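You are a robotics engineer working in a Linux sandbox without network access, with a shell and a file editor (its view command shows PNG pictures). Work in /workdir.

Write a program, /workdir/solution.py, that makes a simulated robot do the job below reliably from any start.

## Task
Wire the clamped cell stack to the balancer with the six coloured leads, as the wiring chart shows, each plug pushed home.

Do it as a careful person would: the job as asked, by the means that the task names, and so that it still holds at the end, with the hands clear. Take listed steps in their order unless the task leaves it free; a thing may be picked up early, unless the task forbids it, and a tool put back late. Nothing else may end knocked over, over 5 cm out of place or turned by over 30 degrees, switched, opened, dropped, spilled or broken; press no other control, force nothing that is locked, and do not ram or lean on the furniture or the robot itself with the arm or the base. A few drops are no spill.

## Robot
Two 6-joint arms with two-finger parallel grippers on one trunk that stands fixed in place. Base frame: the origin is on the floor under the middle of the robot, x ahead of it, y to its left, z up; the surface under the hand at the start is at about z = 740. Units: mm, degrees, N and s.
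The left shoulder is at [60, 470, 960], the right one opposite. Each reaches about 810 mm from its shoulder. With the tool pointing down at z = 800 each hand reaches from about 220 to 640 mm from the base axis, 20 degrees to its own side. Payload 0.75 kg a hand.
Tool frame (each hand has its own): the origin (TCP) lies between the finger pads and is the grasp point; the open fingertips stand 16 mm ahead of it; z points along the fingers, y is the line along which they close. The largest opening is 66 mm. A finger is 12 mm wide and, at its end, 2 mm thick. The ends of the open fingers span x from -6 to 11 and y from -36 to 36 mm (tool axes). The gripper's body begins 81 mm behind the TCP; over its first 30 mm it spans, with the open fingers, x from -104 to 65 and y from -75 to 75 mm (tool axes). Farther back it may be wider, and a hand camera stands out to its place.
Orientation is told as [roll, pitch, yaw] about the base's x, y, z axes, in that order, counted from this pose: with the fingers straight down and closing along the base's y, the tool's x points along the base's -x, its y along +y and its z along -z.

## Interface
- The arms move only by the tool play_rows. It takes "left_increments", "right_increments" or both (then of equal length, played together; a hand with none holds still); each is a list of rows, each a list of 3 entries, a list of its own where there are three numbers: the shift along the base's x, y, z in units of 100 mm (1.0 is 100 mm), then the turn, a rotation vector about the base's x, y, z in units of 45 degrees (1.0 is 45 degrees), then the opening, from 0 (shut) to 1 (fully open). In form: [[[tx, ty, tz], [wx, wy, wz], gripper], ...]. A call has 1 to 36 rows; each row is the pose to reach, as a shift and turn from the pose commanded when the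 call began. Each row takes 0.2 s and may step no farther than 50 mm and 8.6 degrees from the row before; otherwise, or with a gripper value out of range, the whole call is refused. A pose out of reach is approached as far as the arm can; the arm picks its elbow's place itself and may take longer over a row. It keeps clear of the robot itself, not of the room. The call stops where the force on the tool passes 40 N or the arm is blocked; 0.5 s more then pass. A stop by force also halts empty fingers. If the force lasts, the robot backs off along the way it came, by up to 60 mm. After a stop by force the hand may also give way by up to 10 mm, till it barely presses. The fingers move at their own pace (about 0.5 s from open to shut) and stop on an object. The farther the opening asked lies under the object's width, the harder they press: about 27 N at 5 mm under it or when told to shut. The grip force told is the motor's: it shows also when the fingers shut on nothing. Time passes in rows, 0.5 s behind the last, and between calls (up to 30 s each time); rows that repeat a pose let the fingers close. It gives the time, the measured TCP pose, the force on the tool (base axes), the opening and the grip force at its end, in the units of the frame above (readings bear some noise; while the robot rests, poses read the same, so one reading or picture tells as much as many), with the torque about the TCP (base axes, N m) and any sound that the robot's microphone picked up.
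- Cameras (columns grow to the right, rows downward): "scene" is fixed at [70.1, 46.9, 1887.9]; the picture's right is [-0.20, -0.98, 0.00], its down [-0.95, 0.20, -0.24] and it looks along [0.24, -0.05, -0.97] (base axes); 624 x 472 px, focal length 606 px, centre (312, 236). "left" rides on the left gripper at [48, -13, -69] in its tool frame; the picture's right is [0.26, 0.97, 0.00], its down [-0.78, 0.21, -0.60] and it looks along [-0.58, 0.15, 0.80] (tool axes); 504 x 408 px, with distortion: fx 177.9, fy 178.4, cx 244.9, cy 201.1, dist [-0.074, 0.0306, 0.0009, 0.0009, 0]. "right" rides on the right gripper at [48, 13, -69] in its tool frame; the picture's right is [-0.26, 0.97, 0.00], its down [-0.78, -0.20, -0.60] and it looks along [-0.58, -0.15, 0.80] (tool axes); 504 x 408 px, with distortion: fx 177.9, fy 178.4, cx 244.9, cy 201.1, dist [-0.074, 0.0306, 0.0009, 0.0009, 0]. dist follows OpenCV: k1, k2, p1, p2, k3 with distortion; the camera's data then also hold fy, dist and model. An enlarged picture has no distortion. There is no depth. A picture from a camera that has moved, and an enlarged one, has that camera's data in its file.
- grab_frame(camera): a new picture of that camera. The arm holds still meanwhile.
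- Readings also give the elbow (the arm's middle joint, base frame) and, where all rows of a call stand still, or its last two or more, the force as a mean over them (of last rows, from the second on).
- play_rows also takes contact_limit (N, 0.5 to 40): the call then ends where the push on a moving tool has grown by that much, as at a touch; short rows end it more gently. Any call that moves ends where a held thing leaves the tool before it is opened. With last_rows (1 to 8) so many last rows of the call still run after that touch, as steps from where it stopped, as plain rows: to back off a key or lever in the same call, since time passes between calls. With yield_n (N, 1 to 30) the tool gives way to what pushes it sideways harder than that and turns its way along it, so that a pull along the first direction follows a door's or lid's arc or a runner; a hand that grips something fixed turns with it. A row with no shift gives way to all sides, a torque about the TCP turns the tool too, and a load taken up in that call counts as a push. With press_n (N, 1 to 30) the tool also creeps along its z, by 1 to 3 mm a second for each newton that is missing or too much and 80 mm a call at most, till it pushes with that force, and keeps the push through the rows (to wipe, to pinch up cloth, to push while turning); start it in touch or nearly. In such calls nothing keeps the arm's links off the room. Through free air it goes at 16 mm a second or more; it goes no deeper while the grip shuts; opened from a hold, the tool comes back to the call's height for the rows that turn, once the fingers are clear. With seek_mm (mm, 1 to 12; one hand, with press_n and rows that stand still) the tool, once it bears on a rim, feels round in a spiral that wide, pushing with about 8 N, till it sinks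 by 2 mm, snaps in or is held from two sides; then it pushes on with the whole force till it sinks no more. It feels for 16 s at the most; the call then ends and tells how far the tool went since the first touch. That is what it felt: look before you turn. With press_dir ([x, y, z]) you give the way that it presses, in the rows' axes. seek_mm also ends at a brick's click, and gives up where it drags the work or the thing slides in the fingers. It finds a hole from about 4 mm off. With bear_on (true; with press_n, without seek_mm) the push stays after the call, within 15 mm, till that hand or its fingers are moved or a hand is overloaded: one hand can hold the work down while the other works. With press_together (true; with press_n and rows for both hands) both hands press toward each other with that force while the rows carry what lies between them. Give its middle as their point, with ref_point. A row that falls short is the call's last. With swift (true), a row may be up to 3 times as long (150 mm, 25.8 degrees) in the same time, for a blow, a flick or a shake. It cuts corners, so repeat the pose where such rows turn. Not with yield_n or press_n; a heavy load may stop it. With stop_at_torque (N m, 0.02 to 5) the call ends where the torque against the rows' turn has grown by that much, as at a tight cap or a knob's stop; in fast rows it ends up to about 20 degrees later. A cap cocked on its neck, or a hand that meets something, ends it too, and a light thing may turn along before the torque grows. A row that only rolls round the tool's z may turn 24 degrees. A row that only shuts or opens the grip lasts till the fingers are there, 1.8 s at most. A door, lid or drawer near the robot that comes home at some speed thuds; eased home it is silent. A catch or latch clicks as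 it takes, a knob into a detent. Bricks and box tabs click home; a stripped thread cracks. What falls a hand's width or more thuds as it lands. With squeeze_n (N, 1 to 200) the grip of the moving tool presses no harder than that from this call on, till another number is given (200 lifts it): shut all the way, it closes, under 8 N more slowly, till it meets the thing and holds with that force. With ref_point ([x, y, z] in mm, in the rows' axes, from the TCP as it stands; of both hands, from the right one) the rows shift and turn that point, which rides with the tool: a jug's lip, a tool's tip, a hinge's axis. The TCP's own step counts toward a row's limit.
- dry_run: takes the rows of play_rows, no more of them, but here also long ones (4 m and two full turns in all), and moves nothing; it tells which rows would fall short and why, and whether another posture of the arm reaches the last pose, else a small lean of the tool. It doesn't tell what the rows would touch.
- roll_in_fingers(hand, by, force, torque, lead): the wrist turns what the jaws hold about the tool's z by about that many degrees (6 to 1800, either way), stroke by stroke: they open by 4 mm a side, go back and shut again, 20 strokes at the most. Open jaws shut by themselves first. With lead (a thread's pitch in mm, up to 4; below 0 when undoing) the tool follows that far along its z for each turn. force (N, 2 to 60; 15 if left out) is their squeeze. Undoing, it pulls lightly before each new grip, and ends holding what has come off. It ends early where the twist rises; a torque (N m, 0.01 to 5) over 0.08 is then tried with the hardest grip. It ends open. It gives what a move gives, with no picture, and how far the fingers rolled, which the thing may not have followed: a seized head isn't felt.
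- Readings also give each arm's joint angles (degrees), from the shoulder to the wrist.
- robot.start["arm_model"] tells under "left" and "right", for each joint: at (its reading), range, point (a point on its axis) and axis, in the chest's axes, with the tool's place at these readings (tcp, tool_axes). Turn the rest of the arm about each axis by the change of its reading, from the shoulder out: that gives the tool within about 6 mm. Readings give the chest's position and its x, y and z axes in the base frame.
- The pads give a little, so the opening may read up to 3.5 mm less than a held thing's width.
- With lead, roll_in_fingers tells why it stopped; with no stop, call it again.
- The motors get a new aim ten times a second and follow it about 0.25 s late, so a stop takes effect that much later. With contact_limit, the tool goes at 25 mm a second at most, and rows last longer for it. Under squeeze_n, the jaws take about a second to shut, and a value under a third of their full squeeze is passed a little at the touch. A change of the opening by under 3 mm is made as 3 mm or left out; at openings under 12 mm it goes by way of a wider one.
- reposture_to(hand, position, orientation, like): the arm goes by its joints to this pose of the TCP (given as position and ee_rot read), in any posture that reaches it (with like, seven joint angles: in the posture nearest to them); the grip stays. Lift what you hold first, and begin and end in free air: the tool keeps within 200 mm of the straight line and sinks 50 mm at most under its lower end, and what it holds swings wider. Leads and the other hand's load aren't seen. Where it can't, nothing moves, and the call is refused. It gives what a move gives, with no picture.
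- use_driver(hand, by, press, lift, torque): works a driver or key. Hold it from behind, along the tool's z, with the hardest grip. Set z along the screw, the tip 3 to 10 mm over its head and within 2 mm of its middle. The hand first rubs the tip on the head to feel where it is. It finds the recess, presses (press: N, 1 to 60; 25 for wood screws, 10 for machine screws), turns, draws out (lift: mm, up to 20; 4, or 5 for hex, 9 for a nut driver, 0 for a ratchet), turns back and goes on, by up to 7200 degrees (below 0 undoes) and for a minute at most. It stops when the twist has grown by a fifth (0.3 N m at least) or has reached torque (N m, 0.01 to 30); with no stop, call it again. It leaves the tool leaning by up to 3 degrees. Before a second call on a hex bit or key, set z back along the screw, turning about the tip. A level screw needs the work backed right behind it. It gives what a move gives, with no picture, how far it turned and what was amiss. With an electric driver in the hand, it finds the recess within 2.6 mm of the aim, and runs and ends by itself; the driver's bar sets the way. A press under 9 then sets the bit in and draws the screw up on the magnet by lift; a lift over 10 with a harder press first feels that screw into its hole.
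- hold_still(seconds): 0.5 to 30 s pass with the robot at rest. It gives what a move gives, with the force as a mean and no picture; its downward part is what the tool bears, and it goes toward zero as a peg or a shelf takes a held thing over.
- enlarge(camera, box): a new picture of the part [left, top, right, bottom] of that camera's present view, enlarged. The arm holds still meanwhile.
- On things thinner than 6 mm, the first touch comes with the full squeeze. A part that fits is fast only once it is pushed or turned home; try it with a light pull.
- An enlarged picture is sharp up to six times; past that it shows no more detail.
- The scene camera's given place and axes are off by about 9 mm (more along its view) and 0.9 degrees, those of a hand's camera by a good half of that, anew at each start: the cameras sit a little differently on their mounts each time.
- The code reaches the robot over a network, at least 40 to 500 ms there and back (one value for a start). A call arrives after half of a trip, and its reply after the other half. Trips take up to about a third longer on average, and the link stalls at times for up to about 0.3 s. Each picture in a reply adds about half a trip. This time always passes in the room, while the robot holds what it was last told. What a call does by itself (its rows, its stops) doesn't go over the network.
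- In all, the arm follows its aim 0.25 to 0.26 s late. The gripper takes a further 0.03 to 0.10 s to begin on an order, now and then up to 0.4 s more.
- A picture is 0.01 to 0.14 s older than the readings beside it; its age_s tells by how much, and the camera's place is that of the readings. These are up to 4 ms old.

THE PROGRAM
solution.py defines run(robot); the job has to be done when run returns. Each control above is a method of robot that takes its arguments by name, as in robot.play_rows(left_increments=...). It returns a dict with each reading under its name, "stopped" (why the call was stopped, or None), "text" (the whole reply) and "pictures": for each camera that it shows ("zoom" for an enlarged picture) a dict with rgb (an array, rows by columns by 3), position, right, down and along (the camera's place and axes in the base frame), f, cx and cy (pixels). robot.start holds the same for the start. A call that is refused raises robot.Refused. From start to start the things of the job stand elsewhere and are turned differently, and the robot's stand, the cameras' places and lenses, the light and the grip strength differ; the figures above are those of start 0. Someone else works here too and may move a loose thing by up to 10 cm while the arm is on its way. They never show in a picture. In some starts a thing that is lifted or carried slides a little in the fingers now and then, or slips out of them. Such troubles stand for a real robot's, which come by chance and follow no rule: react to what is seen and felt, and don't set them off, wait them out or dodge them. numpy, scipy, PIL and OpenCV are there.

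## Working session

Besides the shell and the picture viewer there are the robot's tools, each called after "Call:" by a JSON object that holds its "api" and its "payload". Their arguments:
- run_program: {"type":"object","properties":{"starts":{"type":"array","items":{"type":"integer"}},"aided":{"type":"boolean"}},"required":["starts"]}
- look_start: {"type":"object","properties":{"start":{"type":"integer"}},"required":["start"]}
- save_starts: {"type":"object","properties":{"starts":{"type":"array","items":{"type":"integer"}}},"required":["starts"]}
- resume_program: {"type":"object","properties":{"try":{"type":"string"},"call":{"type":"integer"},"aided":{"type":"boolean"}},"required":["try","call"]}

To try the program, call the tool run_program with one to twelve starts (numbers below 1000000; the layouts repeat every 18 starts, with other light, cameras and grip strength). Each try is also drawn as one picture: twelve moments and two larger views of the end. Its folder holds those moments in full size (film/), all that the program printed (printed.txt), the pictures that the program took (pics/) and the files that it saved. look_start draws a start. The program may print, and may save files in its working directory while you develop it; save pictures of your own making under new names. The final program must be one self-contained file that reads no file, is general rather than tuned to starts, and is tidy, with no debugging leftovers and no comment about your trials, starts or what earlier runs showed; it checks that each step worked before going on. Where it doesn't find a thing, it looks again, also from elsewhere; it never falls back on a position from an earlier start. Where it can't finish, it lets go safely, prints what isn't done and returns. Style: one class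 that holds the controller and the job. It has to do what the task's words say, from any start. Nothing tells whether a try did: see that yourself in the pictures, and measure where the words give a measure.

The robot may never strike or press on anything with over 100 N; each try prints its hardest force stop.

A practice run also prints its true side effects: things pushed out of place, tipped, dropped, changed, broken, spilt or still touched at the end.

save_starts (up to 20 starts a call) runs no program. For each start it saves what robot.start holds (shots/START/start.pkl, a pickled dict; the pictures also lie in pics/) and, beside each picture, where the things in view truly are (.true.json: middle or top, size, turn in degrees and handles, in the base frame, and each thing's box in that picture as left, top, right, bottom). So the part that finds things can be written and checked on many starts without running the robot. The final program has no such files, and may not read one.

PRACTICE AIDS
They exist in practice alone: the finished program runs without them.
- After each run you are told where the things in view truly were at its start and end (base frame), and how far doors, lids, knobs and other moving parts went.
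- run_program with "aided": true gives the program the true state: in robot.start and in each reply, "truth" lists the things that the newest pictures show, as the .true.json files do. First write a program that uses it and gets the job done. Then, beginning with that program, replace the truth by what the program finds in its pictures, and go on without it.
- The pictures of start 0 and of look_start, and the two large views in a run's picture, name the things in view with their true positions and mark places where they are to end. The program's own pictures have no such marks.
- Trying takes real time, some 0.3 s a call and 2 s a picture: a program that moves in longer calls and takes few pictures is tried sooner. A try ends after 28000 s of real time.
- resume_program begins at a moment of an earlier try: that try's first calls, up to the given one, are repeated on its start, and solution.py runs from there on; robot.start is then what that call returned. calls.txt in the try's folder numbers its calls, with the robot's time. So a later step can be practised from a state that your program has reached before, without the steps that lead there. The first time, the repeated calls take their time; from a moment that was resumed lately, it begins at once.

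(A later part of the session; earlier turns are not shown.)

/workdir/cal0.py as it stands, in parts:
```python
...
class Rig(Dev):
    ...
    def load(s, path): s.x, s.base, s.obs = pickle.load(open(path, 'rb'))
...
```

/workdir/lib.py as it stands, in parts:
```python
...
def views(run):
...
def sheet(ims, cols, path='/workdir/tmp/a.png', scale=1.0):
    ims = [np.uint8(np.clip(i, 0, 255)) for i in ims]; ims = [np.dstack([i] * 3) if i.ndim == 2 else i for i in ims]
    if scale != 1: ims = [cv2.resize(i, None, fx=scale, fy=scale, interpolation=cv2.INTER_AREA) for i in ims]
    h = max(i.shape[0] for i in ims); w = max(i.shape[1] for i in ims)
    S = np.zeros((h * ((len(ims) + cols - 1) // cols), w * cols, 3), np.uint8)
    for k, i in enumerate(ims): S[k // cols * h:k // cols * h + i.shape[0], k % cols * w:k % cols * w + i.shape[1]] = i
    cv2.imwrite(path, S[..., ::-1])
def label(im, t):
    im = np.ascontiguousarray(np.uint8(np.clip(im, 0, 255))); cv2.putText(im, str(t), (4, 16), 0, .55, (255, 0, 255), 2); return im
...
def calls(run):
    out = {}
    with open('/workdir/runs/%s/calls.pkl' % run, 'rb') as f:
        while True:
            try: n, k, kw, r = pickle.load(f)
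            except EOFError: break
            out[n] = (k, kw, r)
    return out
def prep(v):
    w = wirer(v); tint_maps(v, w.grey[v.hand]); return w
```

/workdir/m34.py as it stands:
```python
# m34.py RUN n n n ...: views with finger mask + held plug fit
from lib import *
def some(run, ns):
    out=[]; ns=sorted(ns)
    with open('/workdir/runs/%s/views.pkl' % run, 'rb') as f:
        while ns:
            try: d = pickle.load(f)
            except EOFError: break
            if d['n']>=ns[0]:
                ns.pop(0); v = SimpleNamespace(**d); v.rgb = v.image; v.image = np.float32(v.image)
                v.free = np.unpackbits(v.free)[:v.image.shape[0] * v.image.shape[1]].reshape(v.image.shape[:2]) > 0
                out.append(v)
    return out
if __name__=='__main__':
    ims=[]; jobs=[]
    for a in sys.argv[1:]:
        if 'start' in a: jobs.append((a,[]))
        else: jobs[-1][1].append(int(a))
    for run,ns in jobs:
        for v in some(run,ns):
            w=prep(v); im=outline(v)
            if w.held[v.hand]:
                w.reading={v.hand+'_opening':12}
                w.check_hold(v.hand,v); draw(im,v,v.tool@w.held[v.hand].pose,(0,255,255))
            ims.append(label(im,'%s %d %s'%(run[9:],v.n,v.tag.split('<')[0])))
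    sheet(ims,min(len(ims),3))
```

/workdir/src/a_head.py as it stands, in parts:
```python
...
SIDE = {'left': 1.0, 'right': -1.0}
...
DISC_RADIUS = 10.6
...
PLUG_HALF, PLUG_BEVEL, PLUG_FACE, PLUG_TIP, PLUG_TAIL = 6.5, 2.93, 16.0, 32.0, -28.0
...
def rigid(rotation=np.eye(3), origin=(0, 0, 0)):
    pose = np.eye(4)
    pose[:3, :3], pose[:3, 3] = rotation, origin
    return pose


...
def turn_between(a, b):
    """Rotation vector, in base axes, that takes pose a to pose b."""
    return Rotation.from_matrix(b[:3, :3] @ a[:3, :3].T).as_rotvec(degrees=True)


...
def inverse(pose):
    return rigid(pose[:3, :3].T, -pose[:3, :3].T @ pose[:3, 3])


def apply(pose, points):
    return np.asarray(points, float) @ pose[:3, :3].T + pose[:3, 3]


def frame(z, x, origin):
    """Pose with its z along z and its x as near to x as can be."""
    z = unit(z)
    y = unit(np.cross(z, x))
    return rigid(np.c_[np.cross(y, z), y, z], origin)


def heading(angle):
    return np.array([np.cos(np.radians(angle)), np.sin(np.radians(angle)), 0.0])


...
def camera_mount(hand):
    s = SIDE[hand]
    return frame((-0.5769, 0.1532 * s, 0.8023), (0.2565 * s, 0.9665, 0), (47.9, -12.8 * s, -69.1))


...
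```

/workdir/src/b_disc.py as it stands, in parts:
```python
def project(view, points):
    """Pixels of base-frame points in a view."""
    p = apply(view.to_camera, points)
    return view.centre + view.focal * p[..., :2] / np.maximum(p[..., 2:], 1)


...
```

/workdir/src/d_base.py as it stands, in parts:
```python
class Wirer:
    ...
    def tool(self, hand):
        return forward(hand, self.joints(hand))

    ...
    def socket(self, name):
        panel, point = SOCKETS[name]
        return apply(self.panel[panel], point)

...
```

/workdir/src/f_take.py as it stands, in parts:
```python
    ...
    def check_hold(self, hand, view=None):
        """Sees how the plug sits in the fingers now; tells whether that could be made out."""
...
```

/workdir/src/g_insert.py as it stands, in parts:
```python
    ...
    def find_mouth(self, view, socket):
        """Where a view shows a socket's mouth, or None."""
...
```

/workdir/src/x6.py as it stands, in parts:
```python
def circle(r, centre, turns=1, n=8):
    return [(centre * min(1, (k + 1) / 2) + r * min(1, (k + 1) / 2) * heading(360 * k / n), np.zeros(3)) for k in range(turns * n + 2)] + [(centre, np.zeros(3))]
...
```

View /workdir/tmp/a.png

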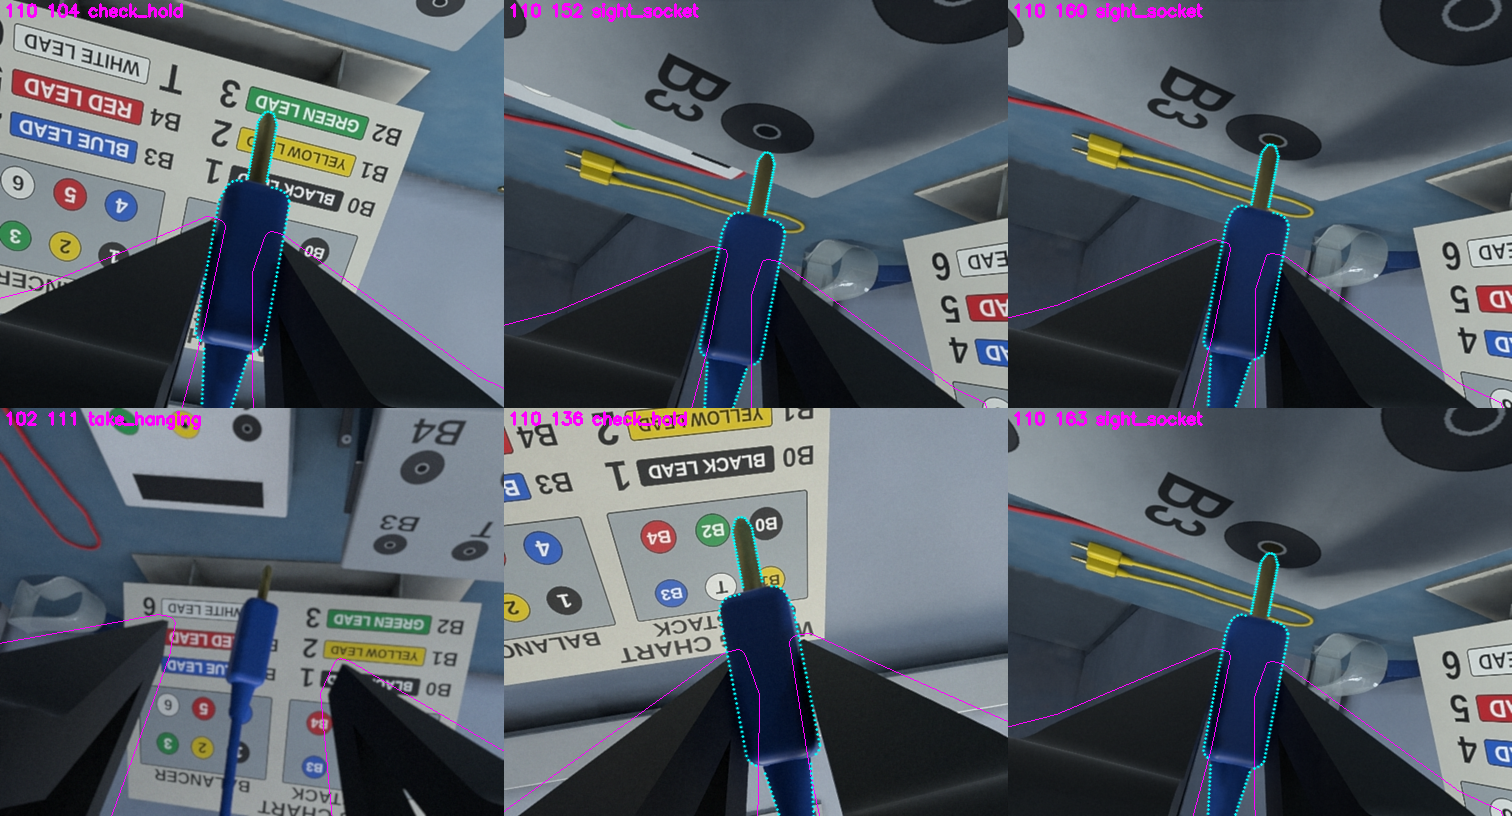

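```bash
cd /workdir; cat > m35.py <<'EOF'
from lib import *
run,lo,hi,h=sys.argv[1],int(sys.argv[2]),int(sys.argv[3]),sys.argv[4]
with open('/workdir/runs/%s/calls.pkl' % run, 'rb') as f:
    while True:
        n,k,kw,r=pickle.load(f)
        if n>hi: break
        if n>=lo and k!='enlarge':
            rows=kw.get(h+'_increments')
            print(n,k,{a:b for a,b in kw.items() if 'incr' not in a},rows and (len(rows),(np.array(rows[-1][0])*100).round(1),(np.array(rows[-1][1])*45).round(1)),'t',r['time_s'],r[h+'_position'],r[h+'_ee_rot'],'F',r[h+'_force'],r[h+'_opening'], r['stopped'] or '')
            if len(sys.argv)>5: print('     ',[l for l in r['text'].split('\n') if not l.startswith(('left_','right_','time','chest'))])
EOF
python3 m35.py 039_start110 146 165 left t | cut -c1-330
```

```text
146 play_rows {} (2, array([ 0.1,  3.2, -9.7]), array([-1.5, -0.8,  1.4])) t 237.7 [475.5, -61.0, 935.3] [-0.9, -51.9, -72.9] F [5.6, -7.1, -0.6] 11.9 
      ["left joints allow a turn about the tool's z of: [120.0, -230.0]"]
147 play_rows {} (2, array([-2.5,  2. , -7.5]), array([ 1. ,  0.7, -0.4])) t 238.7 [474.1, -58.0, 927.9] [-1.4, -51.2, -72.4] F [7.1, -6.3, -0.3] 11.9 
      ["left joints allow a turn about the tool's z of: [120.0, -230.0]"]
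148 play_rows {} (1, array([-1.1, -0.6, -7.2]), array([-0.2,  0.2, -0.2])) t 239.4 [473.1, -58.6, 927.4] [-1.2, -51.5, -72.8] F [2.2, -3.5, 2.9] 11.9 
      ["left joints allow a turn about the tool's z of: [110.0, -230.0]"]
149 play_rows {} (2, array([ -0.2,   0.1, -11.7]), array([ 0.1,  0.1, -0. ])) t 240.4 [473.3, -58.5, 919.8] [-1.0, -51.9, -73.0] F [1.2, -1.9, 2.7] 11.9 
      ["left joints allow a turn about the tool's z of: [110.0, -230.0]"]
150 play_rows {} (1, array([-0.3,  0.4, -7.2]), array([ 0.2,  0.1, -0. ])) t 241.2 [471.1, -57.5, 910.3] [-1.6, -51.4, -72.8] F [-4.8, 3.8, 1.4] 11.9 
      ["left joints allow a turn about the tool's z of: [110.0, -230.0]"]
151 play_rows {} (1, array([ 2. , -0.5,  1.2]), array([-0.3, -0.5,  0.4])) t 241.9 [474.1, -57.7, 910.2] [-1.0, -51.7, -72.6] F [-0.5, 0.6, 2.0] 11.9 
      ["left joints allow a turn about the tool's z of: [110.0, -230.0]"]
153 play_rows {} (1, array([-0.4, -1.3, -1. ]), array([-0.5,  0. , -0.1])) t 242.9 [473.3, -58.8, 911.1] [-1.5, -52.2, -72.4] F [-3.9, 0.4, 2.0] 11.9 
      ["left joints allow a turn about the tool's z of: [110.0, -240.0]"]
154 play_rows {} (1, array([ 0.5, -0.1, -3.4]), array([-0.1, -0.1,  0.1])) t 243.7 [474.5, -59.3, 908.1] [-1.1, -52.3, -72.5] F [-0.6, -0.6, 3.3] 11.9 
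      ["left joints allow a turn about the tool's z of: [110.0, -240.0]"]
155 play_rows {} (1, array([-0.6,  0.3, -0.6]), array([ 0.2,  0.2, -0.1])) t 244.4 [474.9, -59.2, 907.8] [-1.0, -52.4, -72.4] F [0.7, -1.9, 3.6] 11.9 
      ["left joints allow a turn about the tool's z of: [110.0, -240.0]"]
156 play_rows {} (1, array([-1. ,  0.3, -0.7]), array([ 0.2,  0.2, -0.2])) t 245.2 [473.9, -58.5, 906.0] [-1.1, -52.2, -72.5] F [-0.6, 0.4, 2.1] 11.9 
      ["left joints allow a turn about the tool's z of: [110.0, -240.0]"]
157 play_rows {} (2, array([-0., -0., -4.]), array([0., 0., 0.])) t 246.2 [473.6, -58.8, 905.7] [-1.2, -52.3, -72.7] F [1.2, -0.3, 4.6] 11.9 
      ["left joints allow a turn about the tool's z of: [110.0, -240.0]"]
158 play_rows {'press_n': 5, 'press_dir': [0, 0, -1]} (18, array([-0.9,  1.2,  0. ]), array([0., 0., 0.])) t 250.3 [475.1, -60.2, 905.3] [-1.3, -53.4, -72.4] F [1.3, -1.2, 8.6] 11.9 
      ["left joints allow a turn about the tool's z of: [110.0, -240.0]"]
159 play_rows {'press_n': 5, 'press_dir': [0, 0, -1]} (18, array([-0.5,  2. , -0. ]), array([0., 0., 0.])) t 254.5 [474.7, -58.9, 905.5] [-1.2, -53.6, -72.5] F [3.8, -2.7, 8.6] 11.9 
      ["left joints allow a turn about the tool's z of: [100.0, -240.0]"]
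161 play_rows {'press_n': 5, 'press_dir': [0, 0, -1]} (18, array([ 0.9, -0.9, -0. ]), array([0., 0., 0.])) t 258.9 [475.1, -59.8, 905.2] [-1.3, -53.6, -72.3] F [3.1, -2.7, 9.3] 11.9 
      ["left joints allow a turn about the tool's z of: [110.0, -240.0]"]
162 play_rows {'press_n': 5, 'press_dir': [0, 0, -1]} (18, array([ 0.3,  0.5, -0. ]), array([0., 0., 0.])) t 263.1 [475.1, -59.9, 905.2] [-1.3, -53.5, -72.3] F [3.1, -3.8, 8.9] 11.9 
      ["left joints allow a turn about the tool's z of: [100.0, -240.0]"]
164 play_rows {'press_n': 5, 'press_dir': [0, 0, -1]} (18, array([ 0.5,  0.5, -0. ]), array([0., 0., 0.])) t 267.5 [475.1, -59.8, 905.2] [-1.3, -53.6, -72.4] F [3.7, -4.1, 8.3] 11.9 
      ["left joints allow a turn about the tool's z of: [100.0, -240.0]"]
165 play_rows {'press_n': 10, 'yield_n': 1, 'press_dir': [0, 0, 1.0], 'ref_point': [-1.7441456706292229, 0.513482817494797, -39.274976608130146]} (18, array([0., 0., 0.]), array([0., 0., 0.])) t 271.7 [473.3, -56.9, 953.7] [-2.4, -50.6, -71.8] F [6.1, -5.8, -3.5] 11.9 
      ["left joints allow a turn about the tool's z of: [120.0, -220.0]"]
```

```bash
cd /workdir; grep -h "thread" runs/039_start1{00,02,08,11}/out.txt | cut -c1-150 | head -70
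```

```text
[141-157] thread B3 True az135 q[ 53.  58.  43. -12.  29.  15.] tip [  2.2  -2.1 -11.5] tilt [ 2.1 -1.8] lean41.0 corner[-9.5 -0.7 -0.2] 
[165-186] thread 4 True az-60 q[  12.   46.   83.   52.   78. -131.] tip [-0.9 -0.4 -9.7] tilt [0.2 1.2] lean37.6 corner[-6.9  0.1 -0.5] 
[276-289] thread B0 True az165 q[ 61.  40.  73. -53.  44.  82.] tip [  0.7  -0.5 -10.5] tilt [ 0.8 -0.4] lean43.0 corner[-11.7  -0.1  -0.
[297-314] thread 1 True az-75 q[  11.   48.   79.   56.   73. -126.] tip [-0.7 -0.2 -9.7] tilt [1.2 2.2] lean38.4 corner[-8.4  0.5 -0.8] 
[376-397] thread B1 True az105 q[ 38.  45.  66.  49.  37. -67.] tip [  0.7  -1.3 -10.4] tilt [-0.2 -0.5] lean41.3 corner[-9.1 -0.6  0.2] 
[405-420] thread 2 True az-75 q[   7.   45.   82.   50.   72. -124.] tip [ -0.8  -0.8 -11.1] tilt [ 0.9 -1.2] lean40.5 corner[-4.9  0.  -0.1] 
[468-482] thread B4 True az150 q[ 62.  54.  49. -38.  39.  53.] tip [  1.   -1.  -11.7] tilt [0.8 0.1] lean41.8 corner[-10.   -0.5   1.
[490-504] thread 5 True az-75 q[   6.   39.   96.   55.   70. -132.] tip [-0.9 -0.  -9.6] tilt [-0.6  3.3] lean42.1 corner[-5.4  0.2 -1.2] 
[557-573] thread B2 True az165 q[ 61.  50.  52. -34.  52.  60.] tip [ 5.7 -0.8 -6.6] tilt [ 5.  -0.7] lean54.5 corner[-8.3 -0.6  2.5] 
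[582-602] thread 3 True az-75 q[   1.   45.   83.   50.   77. -130.] tip [ -0.9  -0.5 -10.4] tilt [ 1.9 -0.1] lean38.6 corner[-7.9  0.4 -2.6] 
[679-699] thread T True az90 q[ 39.  58.  40.  45.  54. -67.] tip [ 0.8 -0.5 -5.1] tilt [ 0.3 -2.5] lean42.7 corner[-4.9 -0.1  1.9] 
[708-723] thread 6 True az-75 q[   1.   38.   97.   49.   71. -134.] tip [ -1.1  -0.8 -10.8] tilt [0.2 0.9] lean42.6 corner[-4.1  0.1 -0. ] 
[143-157] thread B3 True az75 q[  31.   43.   71.   58.   61. -102.] tip [ 1.2 -0.5 -8.7] tilt [ 0.3 -1.3] lean39.3 corner[-6.   0.   2.2] 
[165-180] thread 4 True az-60 q[  30.   48.   79.   59.   68. -123.] tip [ 0.  -0.9 -8.1] tilt [-0.4  4.2] lean41.2 corner[-6.3  0.   2.3] 
[269-282] thread B0 True az45 q[  26.   41.   74.   47.   89. -123.] tip [ 0.5 -1.4 -8.3] tilt [-0.9 -2.2] lean41.2 corner[-11.1  -0.9   2.
[290-305] thread 1 True az-75 q[  30.   46.   79.   57.   57. -111.] tip [ 0.1 -0.4 -9.8] tilt [1.5 2.7] lean45.6 corner[-9.4  0.1 -2.5] 
[352-366] thread B1 True az60 q[  23.   41.   72.   49.   78. -112.] tip [  1.   -0.7 -10.2] tilt [0.7 0.3] lean41.5 corner[-10.4   0.1   1.
[374-390] thread 2 True az-75 q[  26.   42.   84.   53.   58. -112.] tip [  0.4  -1.3 -11. ] tilt [0.8 0.2] lean46.7 corner[-4.8 -0.1  2. ] 
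[436-452] thread B4 True az-165 q[ 68.  41.  74. -55.  69. 106.] tip [  3.1   0.5 -10. ] tilt [ 1.3 -0. ] lean41.0 corner[-5.  -0.3  0.4] 
[460-474] thread 5 True az-75 q[  26.   39.   97.   66.   59. -128.] tip [ 0.3 -0.7 -9.5] tilt [-0.5  3.4] lean41.2 corner[-5.9  0.   2. ] 
[520-534] thread B2 True az-165 q[ 65.  33.  88. -55.  64. 109.] tip [ 2.3  0.3 -9.4] tilt [2.6 0.8] lean44.0 corner[-5.9 -0.2  1.7] 
[547-562] thread 3 True az-60 q[  20.   48.   76.   51.   76. -127.] tip [ 0.3 -1.2 -9.8] tilt [1.1 2.3] lean41.1 corner[-8.3  0.2  0.3] 
[611-626] thread T True az90 q[ 31.  32.  86.  49.  50. -88.] tip [ 1.3 -0.1 -9.7] tilt [-0.6  1.5] lean46.3 corner[-5.3  0.   0.3] 
[634-649] thread 6 True az-75 q[  20.   38.  102.   69.   63. -137.] tip [ 0.5 -1.1 -9.7] tilt [0.4 2.8] lean35.7 corner[-9.5  0.1 -2.7] 
[236-254] thread B0 True az-135 q[ 70.  45.  65. -45.  96. 123.] tip [-0.7 -1.3 -9.4] tilt [1.5 1.4] lean40.8 corner[-7.7  0.2 -1.5] 
[262-277] thread 1 True az-45 q[  26.   52.   71.   52.   85. -131.] tip [-0.6  1.1 -5.8] tilt [-1.6  4.9] lean38.9 corner[-8.8  0.6 -1.3] 
[323-349] thread B1 False az60 q[  31.   37.   77.   49.   72. -108.] tip [ 1.  -1.1  1.3] tilt [1.8 2. ] lean41.3 corner[-13.6   0.4   1.
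[352-379] thread B1 True az30 q[  32.   54.   47.   41.  100. -116.] tip [ 2.4  1.3 -8. ] tilt [4.1 2.2] lean39.8 corner[-13.4   0.5   1.
[387-406] thread 2 True az-45 q[  23.   46.   80.   45.   80. -131.] tip [ -0.2   0.6 -11.5] tilt [0.1 1.1] lean42.7 corner[-4.9  0.  -0.4] 
[453-479] thread B4 False az180 q[ 73.  39.  74. -53.  63.  97.] tip [ 1.3  0.9 -0.5] tilt [1.5 1.2] lean43.6 corner[-13.8   0.    1.
[482-507] thread B4 True az-150 q[ 74.  64.  30. -51. 101. 102.] tip [ -1.   -0.8 -11.2] tilt [0.1 2.1] lean38.5 corner[-13.8   0.3   0.
[515-537] thread 5 True az150 q[ 67.  35. 102. -54.  66. 132.] tip [ -1.4   1.2 -11.3] tilt [ 0.  -0.7] lean42.0 corner[-4.2  0.1 -1.9] 
[590-610] thread B2 False az-165 q[ 74.  40.  78. -58.  75. 114.] tip [-1.7 -0.6 -5.6] tilt [2.5 1.2] lean37.7 corner[-9.5  0.4  1.3] 
[613-645] thread B2 False az165 q[ 70.  24. 103. -63.  43. 100.] tip [ 0.2 -0.4 -1.9] tilt [27.1 -6. ] lean72.1 corner[-7.2  0.2  8.5] 
[692-730] thread B2 False az-165 q[ 74.  37.  81. -57.  73. 113.] tip [ 2.2  1.2 -2.6] tilt [21.4  6.6] lean60.1 corner[-11.4   0.4   2.
[733-763] thread B2 True az165 q[ 68.  25.  98. -56.  44.  91.] tip [ 0.3 -0.9 -5.9] tilt [ 7.  -1.1] lean53.1 corner[-9.5  0.4  0.7] 
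[771-791] thread 3 True az-45 q[  17.   45.   83.   44.   84. -135.] tip [ -0.6   0.5 -11.4] tilt [-0.6  1. ] lean39.9 corner[-7.3  0.2 -1.1] 
[848-870] thread T False az90 q[  37.   30.   95.   71.   42. -104.] tip [ 0.6 -1.8  0.5] tilt [-0.3 -1.5] lean38.3 corner[-9.1  0.6  3.9] 
[873-905] thread T False az180 q[ 66.  36.  85. -64.  57. 105.] tip [ 1.4  1.  -4.1] tilt [1.7 0.3] lean38.3 corner[-8.   0.4  3.4] 
[947-979] thread T True az90 q[ 37.  31.  92.  67.  42. -99.] tip [ 2.  -2.8 -5.9] tilt [-0.  -0.7] lean39.3 corner[-11.9   0.7  -1.
[1022-1055] thread T False az180 q[ 65.  33.  87. -56.  52.  98.] tip [ 5.4  0.7 -4.3] tilt [20.3  0.3] lean64.0 corner[-5.   0.2  6.6] 
[1058-1064] thread T False az105 q[ 57.  24.  63. -19.  71.  38.] tip [-12.    2.  153.6] tilt [-1.7  1.8] lean58.8 corner[-8.8  0.7  6.9] 
[1288-1311] thread B3 True az60 q[ 39.  49.  56.  49.  72. -96.] tip [-0.4 -2.4 -8. ] tilt [ -3.4 -11.2] lean54.5 corner[-11.6  -0.2   4.
[1354-1385] thread B3 False az105 q[ 47.  31.  90.  51.  24. -67.] tip [ 0.5 -0.9 -4.4] tilt [  4.8 -11.3] lean55.7 corner[-11.9   0.1   6.
[1388-1423] thread B3 False az60 q[ 42.  49.  52.  40.  72. -89.] tip [ 0.5 -1.1  1.3] tilt [7.7 9.4] lean38.8 corner[-12.    0.2   3.
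[1457-1480] thread B3 True az105 q[ 48.  31.  91.  58.  20. -74.] tip [-0.8  1.4 -8.1] tilt [0.2 4.1] lean37.0 corner[-13.    0.5   0.
[1489-1504] thread B3 False az60 q[ 38.  51.  53.  54.  76. -96.] tip [ 7.7 13.7 10. ] tilt [13.7 24.5] lean8.9 corner[-13.1   0.4  -2.3
[1538-1554] thread B3 False az60 q[ 40.  50.  51.  48.  75. -93.] tip [3.7 6.9 6.1] tilt [ 8.2 13.1] lean28.0 corner[-15.8  -0.1   0.
[1589-1605] thread B3 False az105 q[ 47.  31.  86.  39.  28. -55.] tip [-4.2 15.9  8.9] tilt [-6.6 23.6] lean21.1 corner[-13.4   0.6  -2.
[1638-1654] thread B3 False az60 q[ 40.  51.  50.  47.  77. -91.] tip [3.8 8.5 8. ] tilt [ 7.4 13.9] lean28.1 corner[-14.9   0.3  -1.
[1687-1703] thread B3 False az60 q[ 39.  49.  55.  50.  73. -93.] tip [ 9.1 17.7  9.9] tilt [15.2 27.9] lean8.4 corner[-13.4   0.7  -5.1
[1739-1762] thread B3 True az105 q[ 47.  32.  90.  55.  22. -70.] tip [-0.7  1.8 -9. ] tilt [-0.5  4.1] lean38.0 corner[-15.1   0.5   3.
[1802-1830] thread B3 False az60 q[ 38.  49.  56.  53.  72. -97.] tip [ 0.7 -0.8  0.8] tilt [ 0.7 -1.6] lean40.8 corner[-12.7   0.2   0.
[1833-1858] thread B3 True az105 q[ 47.  31.  93.  71.  21. -86.] tip [-0.6  0.6 -5.9] tilt [-0.5  3.6] lean34.4 corner[-12.5   0.4  -0.
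[1998-2030] thread T False az75 q[ 37.  34.  79.  46.  57. -90.] tip [ 0.2 -1.6  1.4] tilt [-0.1 -1.3] lean49.6 corner[-5.9  0.7  2.5] 
[2033-2060] thread T True az105 q[ 43.  27.  92.  34.  34. -54.] tip [ 0.5 -1.4 -5.7] tilt [-0.9 -0.6] lean53.5 corner[-3.2  0.   3.5] 
[2169-2202] thread T False az75 q[ 35.  34.  83.  56.  57. -98.] tip [-0.2 -4.2 -1.5] tilt [-0.5 -8.3] lean50.0 corner[-5.7  0.4 -0.2] 
[2205-2228] thread T True az180 q[ 61.  33.  81. -41.  53.  85.] tip [  0.1  -0.4 -10.5] tilt [11.  -0.5] lean64.0 corner[-10.4   0.8   0.
[2273-2305] thread T False az75 q[  35.   33.   85.   57.   55. -100.] tip [-1.  -4.4 -0.9] tilt [  0.2 -17. ] lean58.3 corner[-9.9  1.   0.6] 
[2308-2340] thread T False az180 q[ 65.  33.  84. -51.  55.  94.] tip [-0.1 -0.2  0.9] tilt [33.7  2.7] lean81.7 corner[-14.5   0.5   8.
[2381-2412] thread T False az90 q[ 38.  28.  92.  56.  42. -88.] tip [ 1.  -0.7  0.9] tilt [ 0.6 -6. ] lean50.6 corner[-3.3  0.5  3.2] 
[2415-2434] thread T False az180 q[ 63.  33.  80. -43.  57.  85.] tip [16.4  1.2 15.2] tilt [30.5  0.7] lean83.0 corner[2.2 0.4 7.1] yaw
[2473-2500] thread T True az105 q[ 41.  25.  99.  60.  28. -81.] tip [ 2.  -3.  -5.4] tilt [-0.4 -0.3] lean43.6 corner[-3.7  0.3 -0.8] 
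[2625-2656] thread T False az180 q[ 66.  33.  87. -63.  55. 104.] tip [ 2.5  2.7 -0.6] tilt [11.   0.8] lean49.0 corner[-4.5  0.2  2. ] 
[2659-2691] thread T False az105 q[ 44.  27.  89.  24.  39. -47.] tip [-0.  -2.2  1.7] tilt [  8.9 -24.9] lean86.8 corner[-2.3  0.8 12.3] 
[2728-2765] thread T False az-165 q[ 65.  40.  71. -49.  69.  99.] tip [1.7 0.8 0.1] tilt [11.1  4.1] lean56.2 corner[-11.    0.1   3.
[2768-2795] thread T True az45 q[  38.   49.   51.   35.   85. -101.] tip [ 2.5  2.8 -6.6] tilt [3.6 0.8] lean51.9 corner[-13.4   0.5   3.
[2803-2818] thread 6 True az-90 q[  26.   20.  123.   59.   37. -113.] tip [ -0.9   0.9 -12.1] tilt [-0.7  0.3] lean55.6 corner[-9.9 -0.  -0.5] 
[2916-2938] thread B3 True az180 q[ 66.  43.  65. -45.  62.  85.] tip [ 0.9  0.1 -9.3] tilt [6.6 1.9] lean54.0 corner[-9.4  0.3  2.4] 
[2982-3001] thread B3 False az-165 q[ 69.  57.  42. -55.  84.  92.] tip [-13.   -4.   11.3] tilt [-19.7  -2.3] lean15.4 corner[-17.9   0.3  -4.
```

```bash
cd /workdir; cat > m36.py <<'EOF'
from m34 import *
ims=[]; jobs=[]
for a in sys.argv[1:]:
    if 'start' in a: jobs.append((a,[]))
    else: jobs[-1][1].append(a)
for run,ns in jobs:
    for v,a in zip(some(run,[int(a.split(':')[0]) for a in ns]),ns):
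        w=prep(v); w.reading={v.hand+'_opening':12}; s=a.split(':')[1]
        w.check_hold(v.hand,v); pose=v.tool@w.held[v.hand].pose
        m=w.find_mouth(v,s); tip=apply(pose,PLUG_TIP*Z)
        c=project(v,tip); K=5; x0,y0=int(c[0]-50),int(c[1]-40)
        im=cv2.resize(v.rgb[max(y0,0):y0+80,max(x0,0):x0+100],None,fx=K,fy=K,interpolation=cv2.INTER_CUBIC); im=np.uint8(np.clip(im*1.8,0,255))
        def dot(p,col): cv2.circle(im,tuple(np.int32((project(v,p)-[max(x0,0),max(y0,0)]+.5)*K)),2,col,-1)
        dot(tip,(0,255,255))
        if m is not None:
            dot(m,(255,0,0))
            for k in range(0,360,15): dot(m+DISC_RADIUS*heading(k),(255,255,0))
            print(v.n,'tip-m',(tip-m).round(1),'cam-m',(v.camera[:3,3]-m).round(0),'f',v.focal, 'm-nominal',(m-w.socket(s)).round(1))
        ims.append(label(im,'%s %d'%(run[9:],v.n)))
sheet(ims,3)
EOF
python3 m36.py 039_start110 152:B3 160:B3 163:B3 200:B3 203:B3 039_start100 151:B3
```

```text
152 tip-m [ 1.9 -1.4  4.5] cam-m [-40.  92.  51.] f 460.5 m-nominal [ 0.4 -0.2 -0.7]
160 tip-m [ 1.4 -3.4  0.1] cam-m [-40.  91.  43.] f 460.6 m-nominal [ 0.6 -0.2 -0.9]
163 tip-m [ 2.  -4.4 -0.2] cam-m [-40.  90.  43.] f 460.9 m-nominal [ 0.6 -0.2 -0.6]
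200 tip-m [ 4.4  0.3 -0.2] cam-m [-90.  37.  44.] f 461.3 m-nominal [ 0.6  0.3 -1.1]
203 tip-m [ 4.9 -0.8 -0.2] cam-m [-89.  35.  44.] f 460.9 m-nominal [ 0.5  0.3 -0.9]
151 tip-m [-0.7  1.1  6.9] cam-m [-79.  64.  59.] f 459.8 m-nominal [ 1.1 -0.3 -0.9]
```

View /workdir/tmp/a.png

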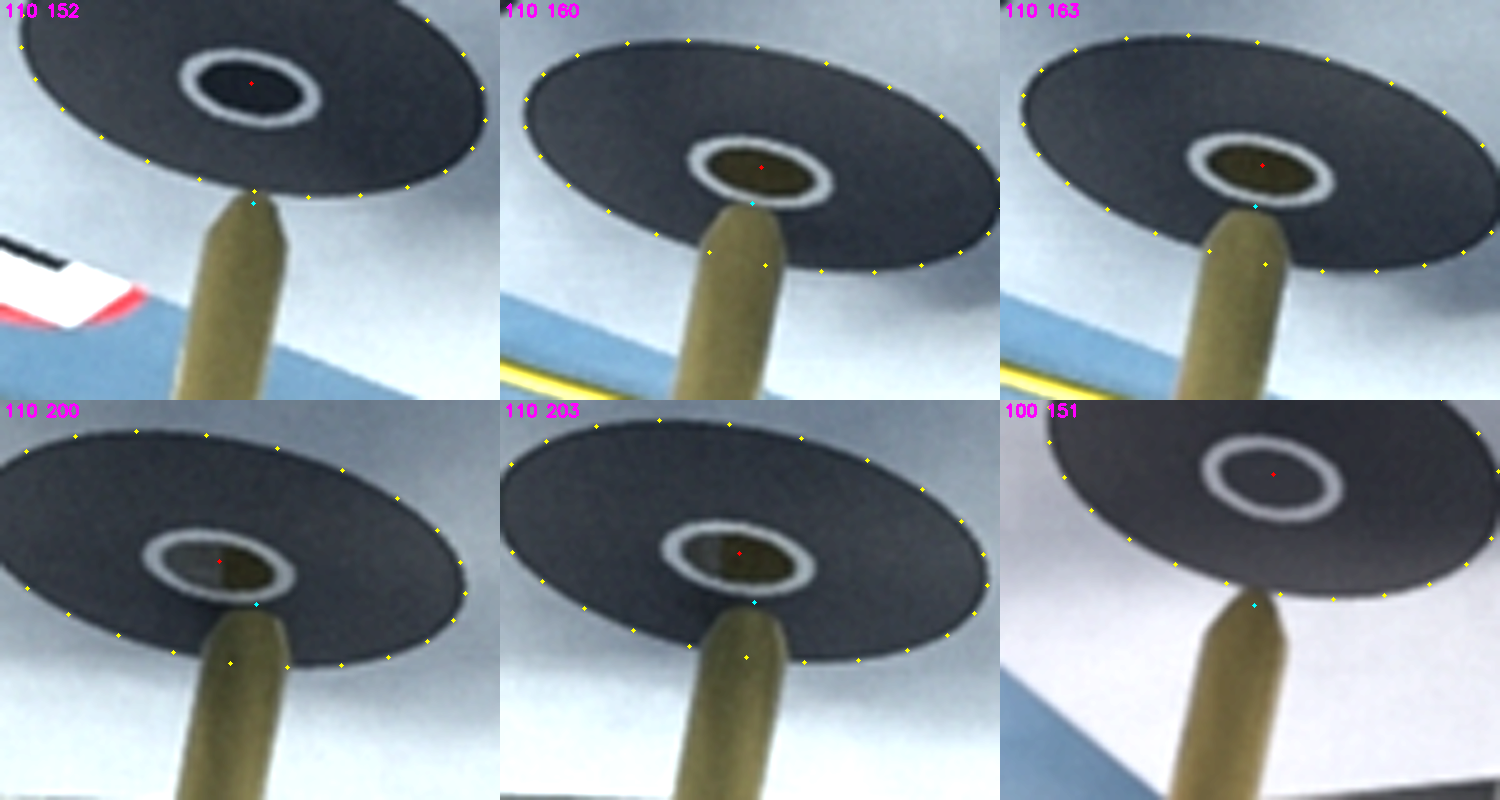

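```bash
cd /workdir; cat > m37.py <<'EOF'
from lib import *
for run in sorted(glob.glob('runs/%s_*'%sys.argv[1])):
    D={h:[] for h in SIDE}
    with open(run+'/views.pkl','rb') as f:
        for i in range(70):
            try: d=pickle.load(f)
            except EOFError: break
            m=inverse(d['tools'][d['hand']])@d['tool']
            D[d['hand']].append(np.r_[m[:3,3],Rotation.from_matrix(m[:3,:3]).as_rotvec(degrees=True)])
    print(run[5:],*['%s med %s sd %s'%(h[0],np.median(D[h],0).round(1),np.std(D[h],0).round(1)) for h in SIDE])
EOF
python3 m37.py 039; python3 m37.py 033; python3 - <<'EOF'
exec(open('/workdir/lib.py').read())
for f in sorted(glob.glob('/workdir/shots/*/start.pkl'))[:20]:
    s=pickle.load(open(f,'rb')); o=f.split('/')[-2]
    for h in SIDE:
        p=s['pictures'][h]; T=rigid(Rotation.from_euler('xyz', s[h + '_ee_rot'], degrees=True).as_matrix()@np.diag([-1.0, 1, -1]), s[h+'_position'])
        m=inverse(camera_mount(h))@inverse(T)@frame(p['along'],p['right'],p['position'])
        o+=' %s %s f%.1f'%(h[0],np.r_[m[:3,3],Rotation.from_matrix(m[:3,:3]).as_rotvec(degrees=True)].round(1),p['f'])
    print(o)
EOF
```

```text
039_start100 l med [ 0.2  0.6  0.1  0.1 -0.1  0.1] sd [0.5 0.4 0.3 0.1 0.1 0.1] r med [-0.8 -0.3 -0.   0.1 -0.  -0. ] sd [0.6 1.  0.5 0.1 0.1 0.1]
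039_start101 l med [ 0.6 -0.2  0.1  0.   0.   0.1] sd [0.9 0.5 0.5 0.1 0.2 0.1] r med [ 0.4  0.5 -0.6 -0.   0.  -0. ] sd [0.9 0.6 0.6 0.1 0.1 0.1]
039_start102 l med [ 0.5 -0.3  0.1  0.   0.   0.1] sd [0.5 0.5 0.4 0.1 0.1 0.1] r med [ 0.2  1.  -0.2 -0.   0.1  0. ] sd [0.8 0.6 0.6 0.1 0.1 0.1]
039_start103 l med [ 0.5  0.7  0.1 -0.   0.1  0.1] sd [0.6 0.3 0.2 0.1 0.1 0.1] r med [-0.7  0.4  0.1 -0.1  0.  -0. ] sd [0.5 0.8 0.5 0.1 0.1 0.1]
039_start104 l med [0.5 0.5 0.  0.  0.  0. ] sd [0.6 0.4 0.3 0.1 0.1 0.1] r med [-0.7 -0.  -0.  -0.   0.   0. ] sd [0.4 0.9 0.5 0.1 0.1 0. ]
039_start105 l med [ 0.3  0.8  0.1 -0.   0.  -0. ] sd [0.7 0.4 0.3 0.1 0.1 0.1] r med [-0.8 -0.  -0.2 -0.  -0.  -0. ] sd [0.7 1.  0.8 0.1 0.1 0.1]
039_start106 l med [-0.1 -0.4  0.5 -0.  -0.   0. ] sd [0.5 0.5 0.4 0.1 0.1 0.1] r med [ 0.2 -0.6 -0.4 -0.  -0.  -0.1] sd [0.6 0.9 0.5 0.1 0.1 0.1]
039_start107 l med [ 0.4 -0.1 -0.1 -0.  -0.   0.1] sd [0.5 0.5 0.4 0.1 0.1 0.1] r med [-0.3  0.7 -0.4 -0.  -0.  -0. ] sd [0.7 0.6 0.6 0.1 0.1 0.1]
039_start108 l med [-2.   0.8  2.7  0.1  0.   0. ] sd [0.7 0.5 0.4 0.1 0.1 0.1] r med [-0.8 -1.  -0.5 -0.   0.  -0. ] sd [1.  0.8 0.8 0.1 0.1 0.1]
039_start109 l med [ 0.5  0.2 -0.1  0.   0.   0.1] sd [0.5 0.5 0.3 0.1 0.1 0.1] r med [-0.5  0.6 -0.   0.   0.  -0. ] sd [0.5 0.7 0.3 0.1 0.1 0.1]
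039_start110 l med [-2.4  1.1  4.  -0.1 -0.  -0. ] sd [0.4 0.4 0.3 0.1 0.1 0.1] r med [-0.5  0.9 -0.2 -0.  -0.  -0.1] sd [0.6 0.8 0.4 0.1 0.1 0.1]
039_start111 l med [0.6 0.1 0.1 0.  0.  0. ] sd [0.5 0.4 0.4 0.1 0.1 0.1] r med [ 0.2  0.8 -0.1 -0.   0.  -0. ] sd [0.7 0.5 0.6 0.1 0.1 0.1]
033_start10 l med [ 0.4 -0.5  0.4  0.  -0.  -0. ] sd [0.6 0.5 0.4 0.1 0.1 0.1] r med [ 0.7  0.4 -0.4  0.   0.1 -0.1] sd [0.8 0.8 0.7 0.1 0.1 0.1]
033_start12 l med [ 0.  -0.   0.6  0.   0.1 -0.1] sd [0.5 0.4 0.3 0.1 0.1 0.1] r med [ 0.2 -0.8 -0.5  0.   0.1 -0.1] sd [0.7 0.6 0.4 0.1 0.1 0.1]
033_start14 l med [ 0.5  0.  -0.2  0.  -0.  -0.1] sd [0.6 0.4 0.3 0.1 0.1 0.1] r med [ 0.   0.5 -0.3  0.   0.  -0.1] sd [0.7 0.5 0.5 0.1 0.1 0.1]
033_start18 l med [ 0.1 -0.4  0.2 -0.1 -0.1  0.1] sd [0.6 0.4 0.4 0.1 0.1 0.1] r med [ 0.4 -0.3 -0.4  0.  -0.1 -0.1] sd [0.5 0.6 0.7 0.1 0.1 0.1]
033_start19 l med [-0.3 -0.2  0.7  0.1 -0.1 -0. ] sd [0.6 0.5 0.4 0.1 0.1 0.1] r med [-0.  -1.1 -0.7  0.1 -0.  -0.1] sd [0.9 0.7 0.4 0.1 0.1 0.1]
033_start20 l med [-0.  -0.2  0.6 -0.   0.   0.1] sd [0.4 0.5 0.4 0.1 0.1 0.1] r med [ 0.3 -0.9 -0.5 -0.1  0.  -0. ] sd [0.5 0.8 0.4 0.1 0.1 0.1]
033_start24 l med [-0.1 -0.3  0.4  0.  -0.   0.1] sd [0.6 0.5 0.2 0.1 0.1 0.1] r med [ 0.3 -0.6 -0.6  0.  -0.   0. ] sd [0.6 0.6 0.5 0.1 0.1 0.1]
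033_start26 l med [-0.   0.2  0.7  0.   0.1  0.2] sd [0.6 0.5 0.4 0.1 0.1 0.1] r med [-0.4 -0.9 -0.6 -0.   0.   0. ] sd [1.  0.6 0.8 0.1 0.2 0.1]
033_start29 l med [-0.1 -0.   0.8  0.   0.1  0. ] sd [0.5 0.5 0.4 0.1 0.1 0.1] r med [-0.4 -0.9 -0.5 -0.   0.  -0. ] sd [0.7 0.9 0.5 0.1 0.1 0.1]
033_start31 l med [ 0.1 -0.4  0.5  0.1 -0.  -0.1] sd [0.5 0.4 0.3 0.1 0.1 0.1] r med [ 0.6 -0.4 -0.5  0.   0.1 -0.1] sd [0.5 0.9 0.5 0.1 0.1 0.1]
033_start33 l med [-0.2  0.3  0.5 -0.1  0.   0.1] sd [0.5 0.4 0.3 0.1 0.1 0.1] r med [-0.  -0.7 -0.6 -0.  -0.  -0.1] sd [0.7 0.7 0.4 0.1 0.1 0.1]
033_start7 l med [0.4 0.4 0.  0.1 0.  0.1] sd [0.5 0.3 0.3 0.1 0.1 0.1] r med [-0.6  0.1 -0.3  0.   0.   0. ] sd [0.6 0.8 0.5 0.1 0.1 0.1]
0 l [ 0.8 -0.2  0.5 -0.  -0.1  0. ] f177.9 r [ 1.5  0.4  0.1 -0.  -0.  -0. ] f177.9
1 l [-0.3 -0.7 -0.1 -0.1  0.   0.1] f177.9 r [-0.3 -0.8 -1.  -0.   0.1  0.1] f177.9
10 l [-0.2 -0.8 -0.1  0.  -0.1 -0.1] f177.9 r [-0.6 -0.7 -1.2  0.   0.  -0.1] f177.9
11 l [ 0.3  0.4  0.7 -0.1 -0.1  0.1] f177.9 r [-0.2  1.4  0.2 -0.1  0.   0.1] f177.9
12 l [-0.6  0.1  0.8  0.2  0.1 -0.1] f177.9 r [-1.1  0.4 -0.1  0.1 -0.  -0.2] f177.9
13 l [-0.2  0.1  0.6 -0.  -0.1  0. ] f177.9 r [-0.9  0.6 -0.1 -0.1  0.   0. ] f177.9
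14 l [ 0.4 -0.5  0.   0.1  0.1 -0.1] f177.9 r [ 0.4 -0.4 -0.8  0.  -0.  -0.1] f177.9
15 l [-0.3 -0.2  0.  -0.  -0.1 -0. ] f177.9 r [-0.4 -0.5 -0.7 -0.   0.  -0. ] f177.9
16 l [-0.5  0.1  0.2  0.  -0.   0.1] f177.9 r [-0.9  0.3 -0.3  0.   0.   0. ] f177.9
17 l [ 0.3  0.5  0.7 -0.1 -0.1 -0. ] f177.9 r [ 0.2  1.7  0.8 -0.1  0.  -0. ] f177.9
2 l [-0.3 -0.9 -0.2  0.1 -0.1  0. ] f177.9 r [-0.  -0.9 -0.8  0.   0.1 -0. ] f177.9
3 l [ 0.3  0.6  0.7  0.1 -0.1  0.1] f177.9 r [ 0.2  1.2  0.5  0.  -0.1 -0. ] f177.9
4 l [ 0.  -0.7 -0.   0.  -0.1 -0. ] f177.9 r [ 0.1 -0.5 -1.1 -0.  -0.   0. ] f177.9
5 l [ 0.3  0.1  0.3  0.  -0.   0.1] f177.9 r [ 0.7  1.1  0.2  0.1 -0.   0. ] f177.9
6 l [ 0.1 -0.2  0.2  0.  -0.   0. ] f177.9 r [-0.  -0.3 -0.9  0.   0.1  0. ] f177.9
7 l [ 0.5  0.   0.5  0.1 -0.1  0. ] f177.9 r [ 0.6  0.7  0.2 -0.  -0.1  0. ] f177.9
8 l [-0.5 -0.8  0.3 -0.  -0.1  0. ] f177.9 r [-0.7 -0.5 -1.   0.  -0.1  0.1] f177.9
9 l [-0.4 -0.9  0.4  0.  -0.   0. ] f177.9 r [-0.7 -0.8 -0.8  0.   0.   0. ] f177.9
```

```bash
cd /workdir; cat > m38.py <<'EOF'
from lib import *
for run in sorted(glob.glob('runs/%s_*'%sys.argv[1])):
    D={h:[] for h in SIDE}
    with open(run+'/views.pkl','rb') as f:
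        for i in range(110):
            try: d=pickle.load(f)
            except EOFError: break
            A=d['tools'][d['hand']]; B=d['tool']
            D[d['hand']].append((A[:3,:3],B[:3,3]-A[:3,3],turn_between(A,B),d['n']))
    o=run[9:]
    for h in SIDE:
        M=np.vstack([np.c_[np.eye(3),R] for R,_,_,_ in D[h]]); y=np.concatenate([e for _,e,_,_ in D[h]])
        x=np.linalg.lstsq(M,y,rcond=None)[0]
        o+=' | %s base%s tool%s res %.2f rot %s sd %.2f'%(h[0],x[:3].round(1),x[3:].round(1),np.std(y-M@x),np.mean([t for _,_,t,_ in D[h]],0).round(2),np.std([t for _,_,t,_ in D[h]],0).mean())
    print(o)
C=calls('039_start100')
print([ (k,list(r.keys())) for n,(k,kw,r) in C.items() if k=='enlarge'][0]); print([r['text'] for n,(k,kw,r) in C.items() if k=='enlarge'][0])
EOF
python3 m38.py 039
```

```text
start100 | l base[ 0.5  0.5 -0.8] tool[-0.1 -0.  -0.5] res 0.22 rot [-0.03 -0.09 -0.13] sd 0.06 | r base[1.4 0.4 0.1] tool[-0.1 -0.2 -0.2] res 0.28 rot [-0.04 -0.1  -0.06] sd 0.08
start101 | l base[-0.6 -0.2 -0.8] tool[ 0.   0.1 -0.4] res 0.44 rot [ 0.01  0.02 -0.04] sd 0.12 | r base[-1.   0.8 -0.1] tool[-0.2 -0.1 -0.5] res 0.36 rot [-0.    0.02  0.02] sd 0.09
start102 | l base[-0.6  0.1 -0.7] tool[-0.   0.  -0.3] res 0.26 rot [ 0.03  0.05 -0.07] sd 0.07 | r base[-0.5  1.2  0.2] tool[ 0.  -0.  -0.2] res 0.38 rot [ 0.04  0.03 -0.03] sd 0.10
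start103 | l base[ 0.   0.5 -0.7] tool[-0.1  0.2 -0.3] res 0.24 rot [ 0.05  0.03 -0.01] sd 0.07 | r base[0.8 0.9 0.1] tool[ 0.   0.  -0.3] res 0.27 rot [0.06 0.03 0.06] sd 0.07
start104 | l base[ 0.   0.6 -0.8] tool[-0.1  0.  -0.4] res 0.19 rot [ 0.06  0.04 -0.06] sd 0.05 | r base[0.8 0.8 0.1] tool[-0.  -0.1 -0.2] res 0.24 rot [0.04 0.04 0.  ] sd 0.07
start105 | l base[ 0.4  0.6 -0.8] tool[-0.1  0.2 -0.3] res 0.34 rot [ 0.03 -0.    0.02] sd 0.08 | r base[1.3 0.5 0.2] tool[-0.1  0.  -0.2] res 0.39 rot [ 0.03 -0.01  0.05] sd 0.10
start106 | l base[ 0.2 -0.8 -0.8] tool[-0.1  0.1 -0.4] res 0.30 rot [ 0.01 -0.09 -0.02] sd 0.08 | r base[-0.7 -0.9  0.1] tool[-0.1 -0.2 -0.3] res 0.34 rot [ 0.02 -0.07  0.04] sd 0.09
start107 | l base[-0.5 -0.  -0.7] tool[-0.1  0.1 -0.5] res 0.29 rot [ 0.08 -0.05 -0.04] sd 0.08 | r base[-0.6  1.   0.2] tool[-0.2 -0.2 -0.3] res 0.35 rot [ 0.07 -0.07 -0.01] sd 0.09
start108 | l base[ 0.9  0.  -0.9] tool[-1.7  0.5  1.7] res 0.34 rot [-0.02 -0.   -0.05] sd 0.09 | r base[ 1.1 -0.8  0.2] tool[-0.  -0.1 -0.2] res 0.53 rot [-0.01 -0.   -0.01] sd 0.10
start109 | l base[-0.3  0.3 -0.6] tool[-0.1  0.1 -0.3] res 0.26 rot [ 0.01  0.01 -0.06] sd 0.06 | r base[0.2 0.9 0.2] tool[-0.1 -0.1 -0.1] res 0.27 rot [ 0.    0.01 -0.01] sd 0.08
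start110 | l base[-0.4  0.3 -0.7] tool[-3.1  1.2  3.9] res 0.25 rot [-0.02 -0.06  0.09] sd 0.06 | r base[ 0.1  1.2 -0. ] tool[-0.1 -0.1 -0.4] res 0.26 rot [-0.02 -0.06  0.13] sd 0.07
start111 | l base[-0.5  0.1 -0.7] tool[-0.   0.1 -0.4] res 0.21 rot [-0.03  0.02 -0.02] sd 0.06 | r base[-0.5  1.1 -0. ] tool[-0.1 -0.1 -0.3] res 0.26 rot [-0.04  0.03  0.05] sd 0.06
('enlarge', ['stopped', 'text', '1.72 times; it has an f, cx and cy of its own'])
1.72 times; it has an f, cx and cy of its own
```

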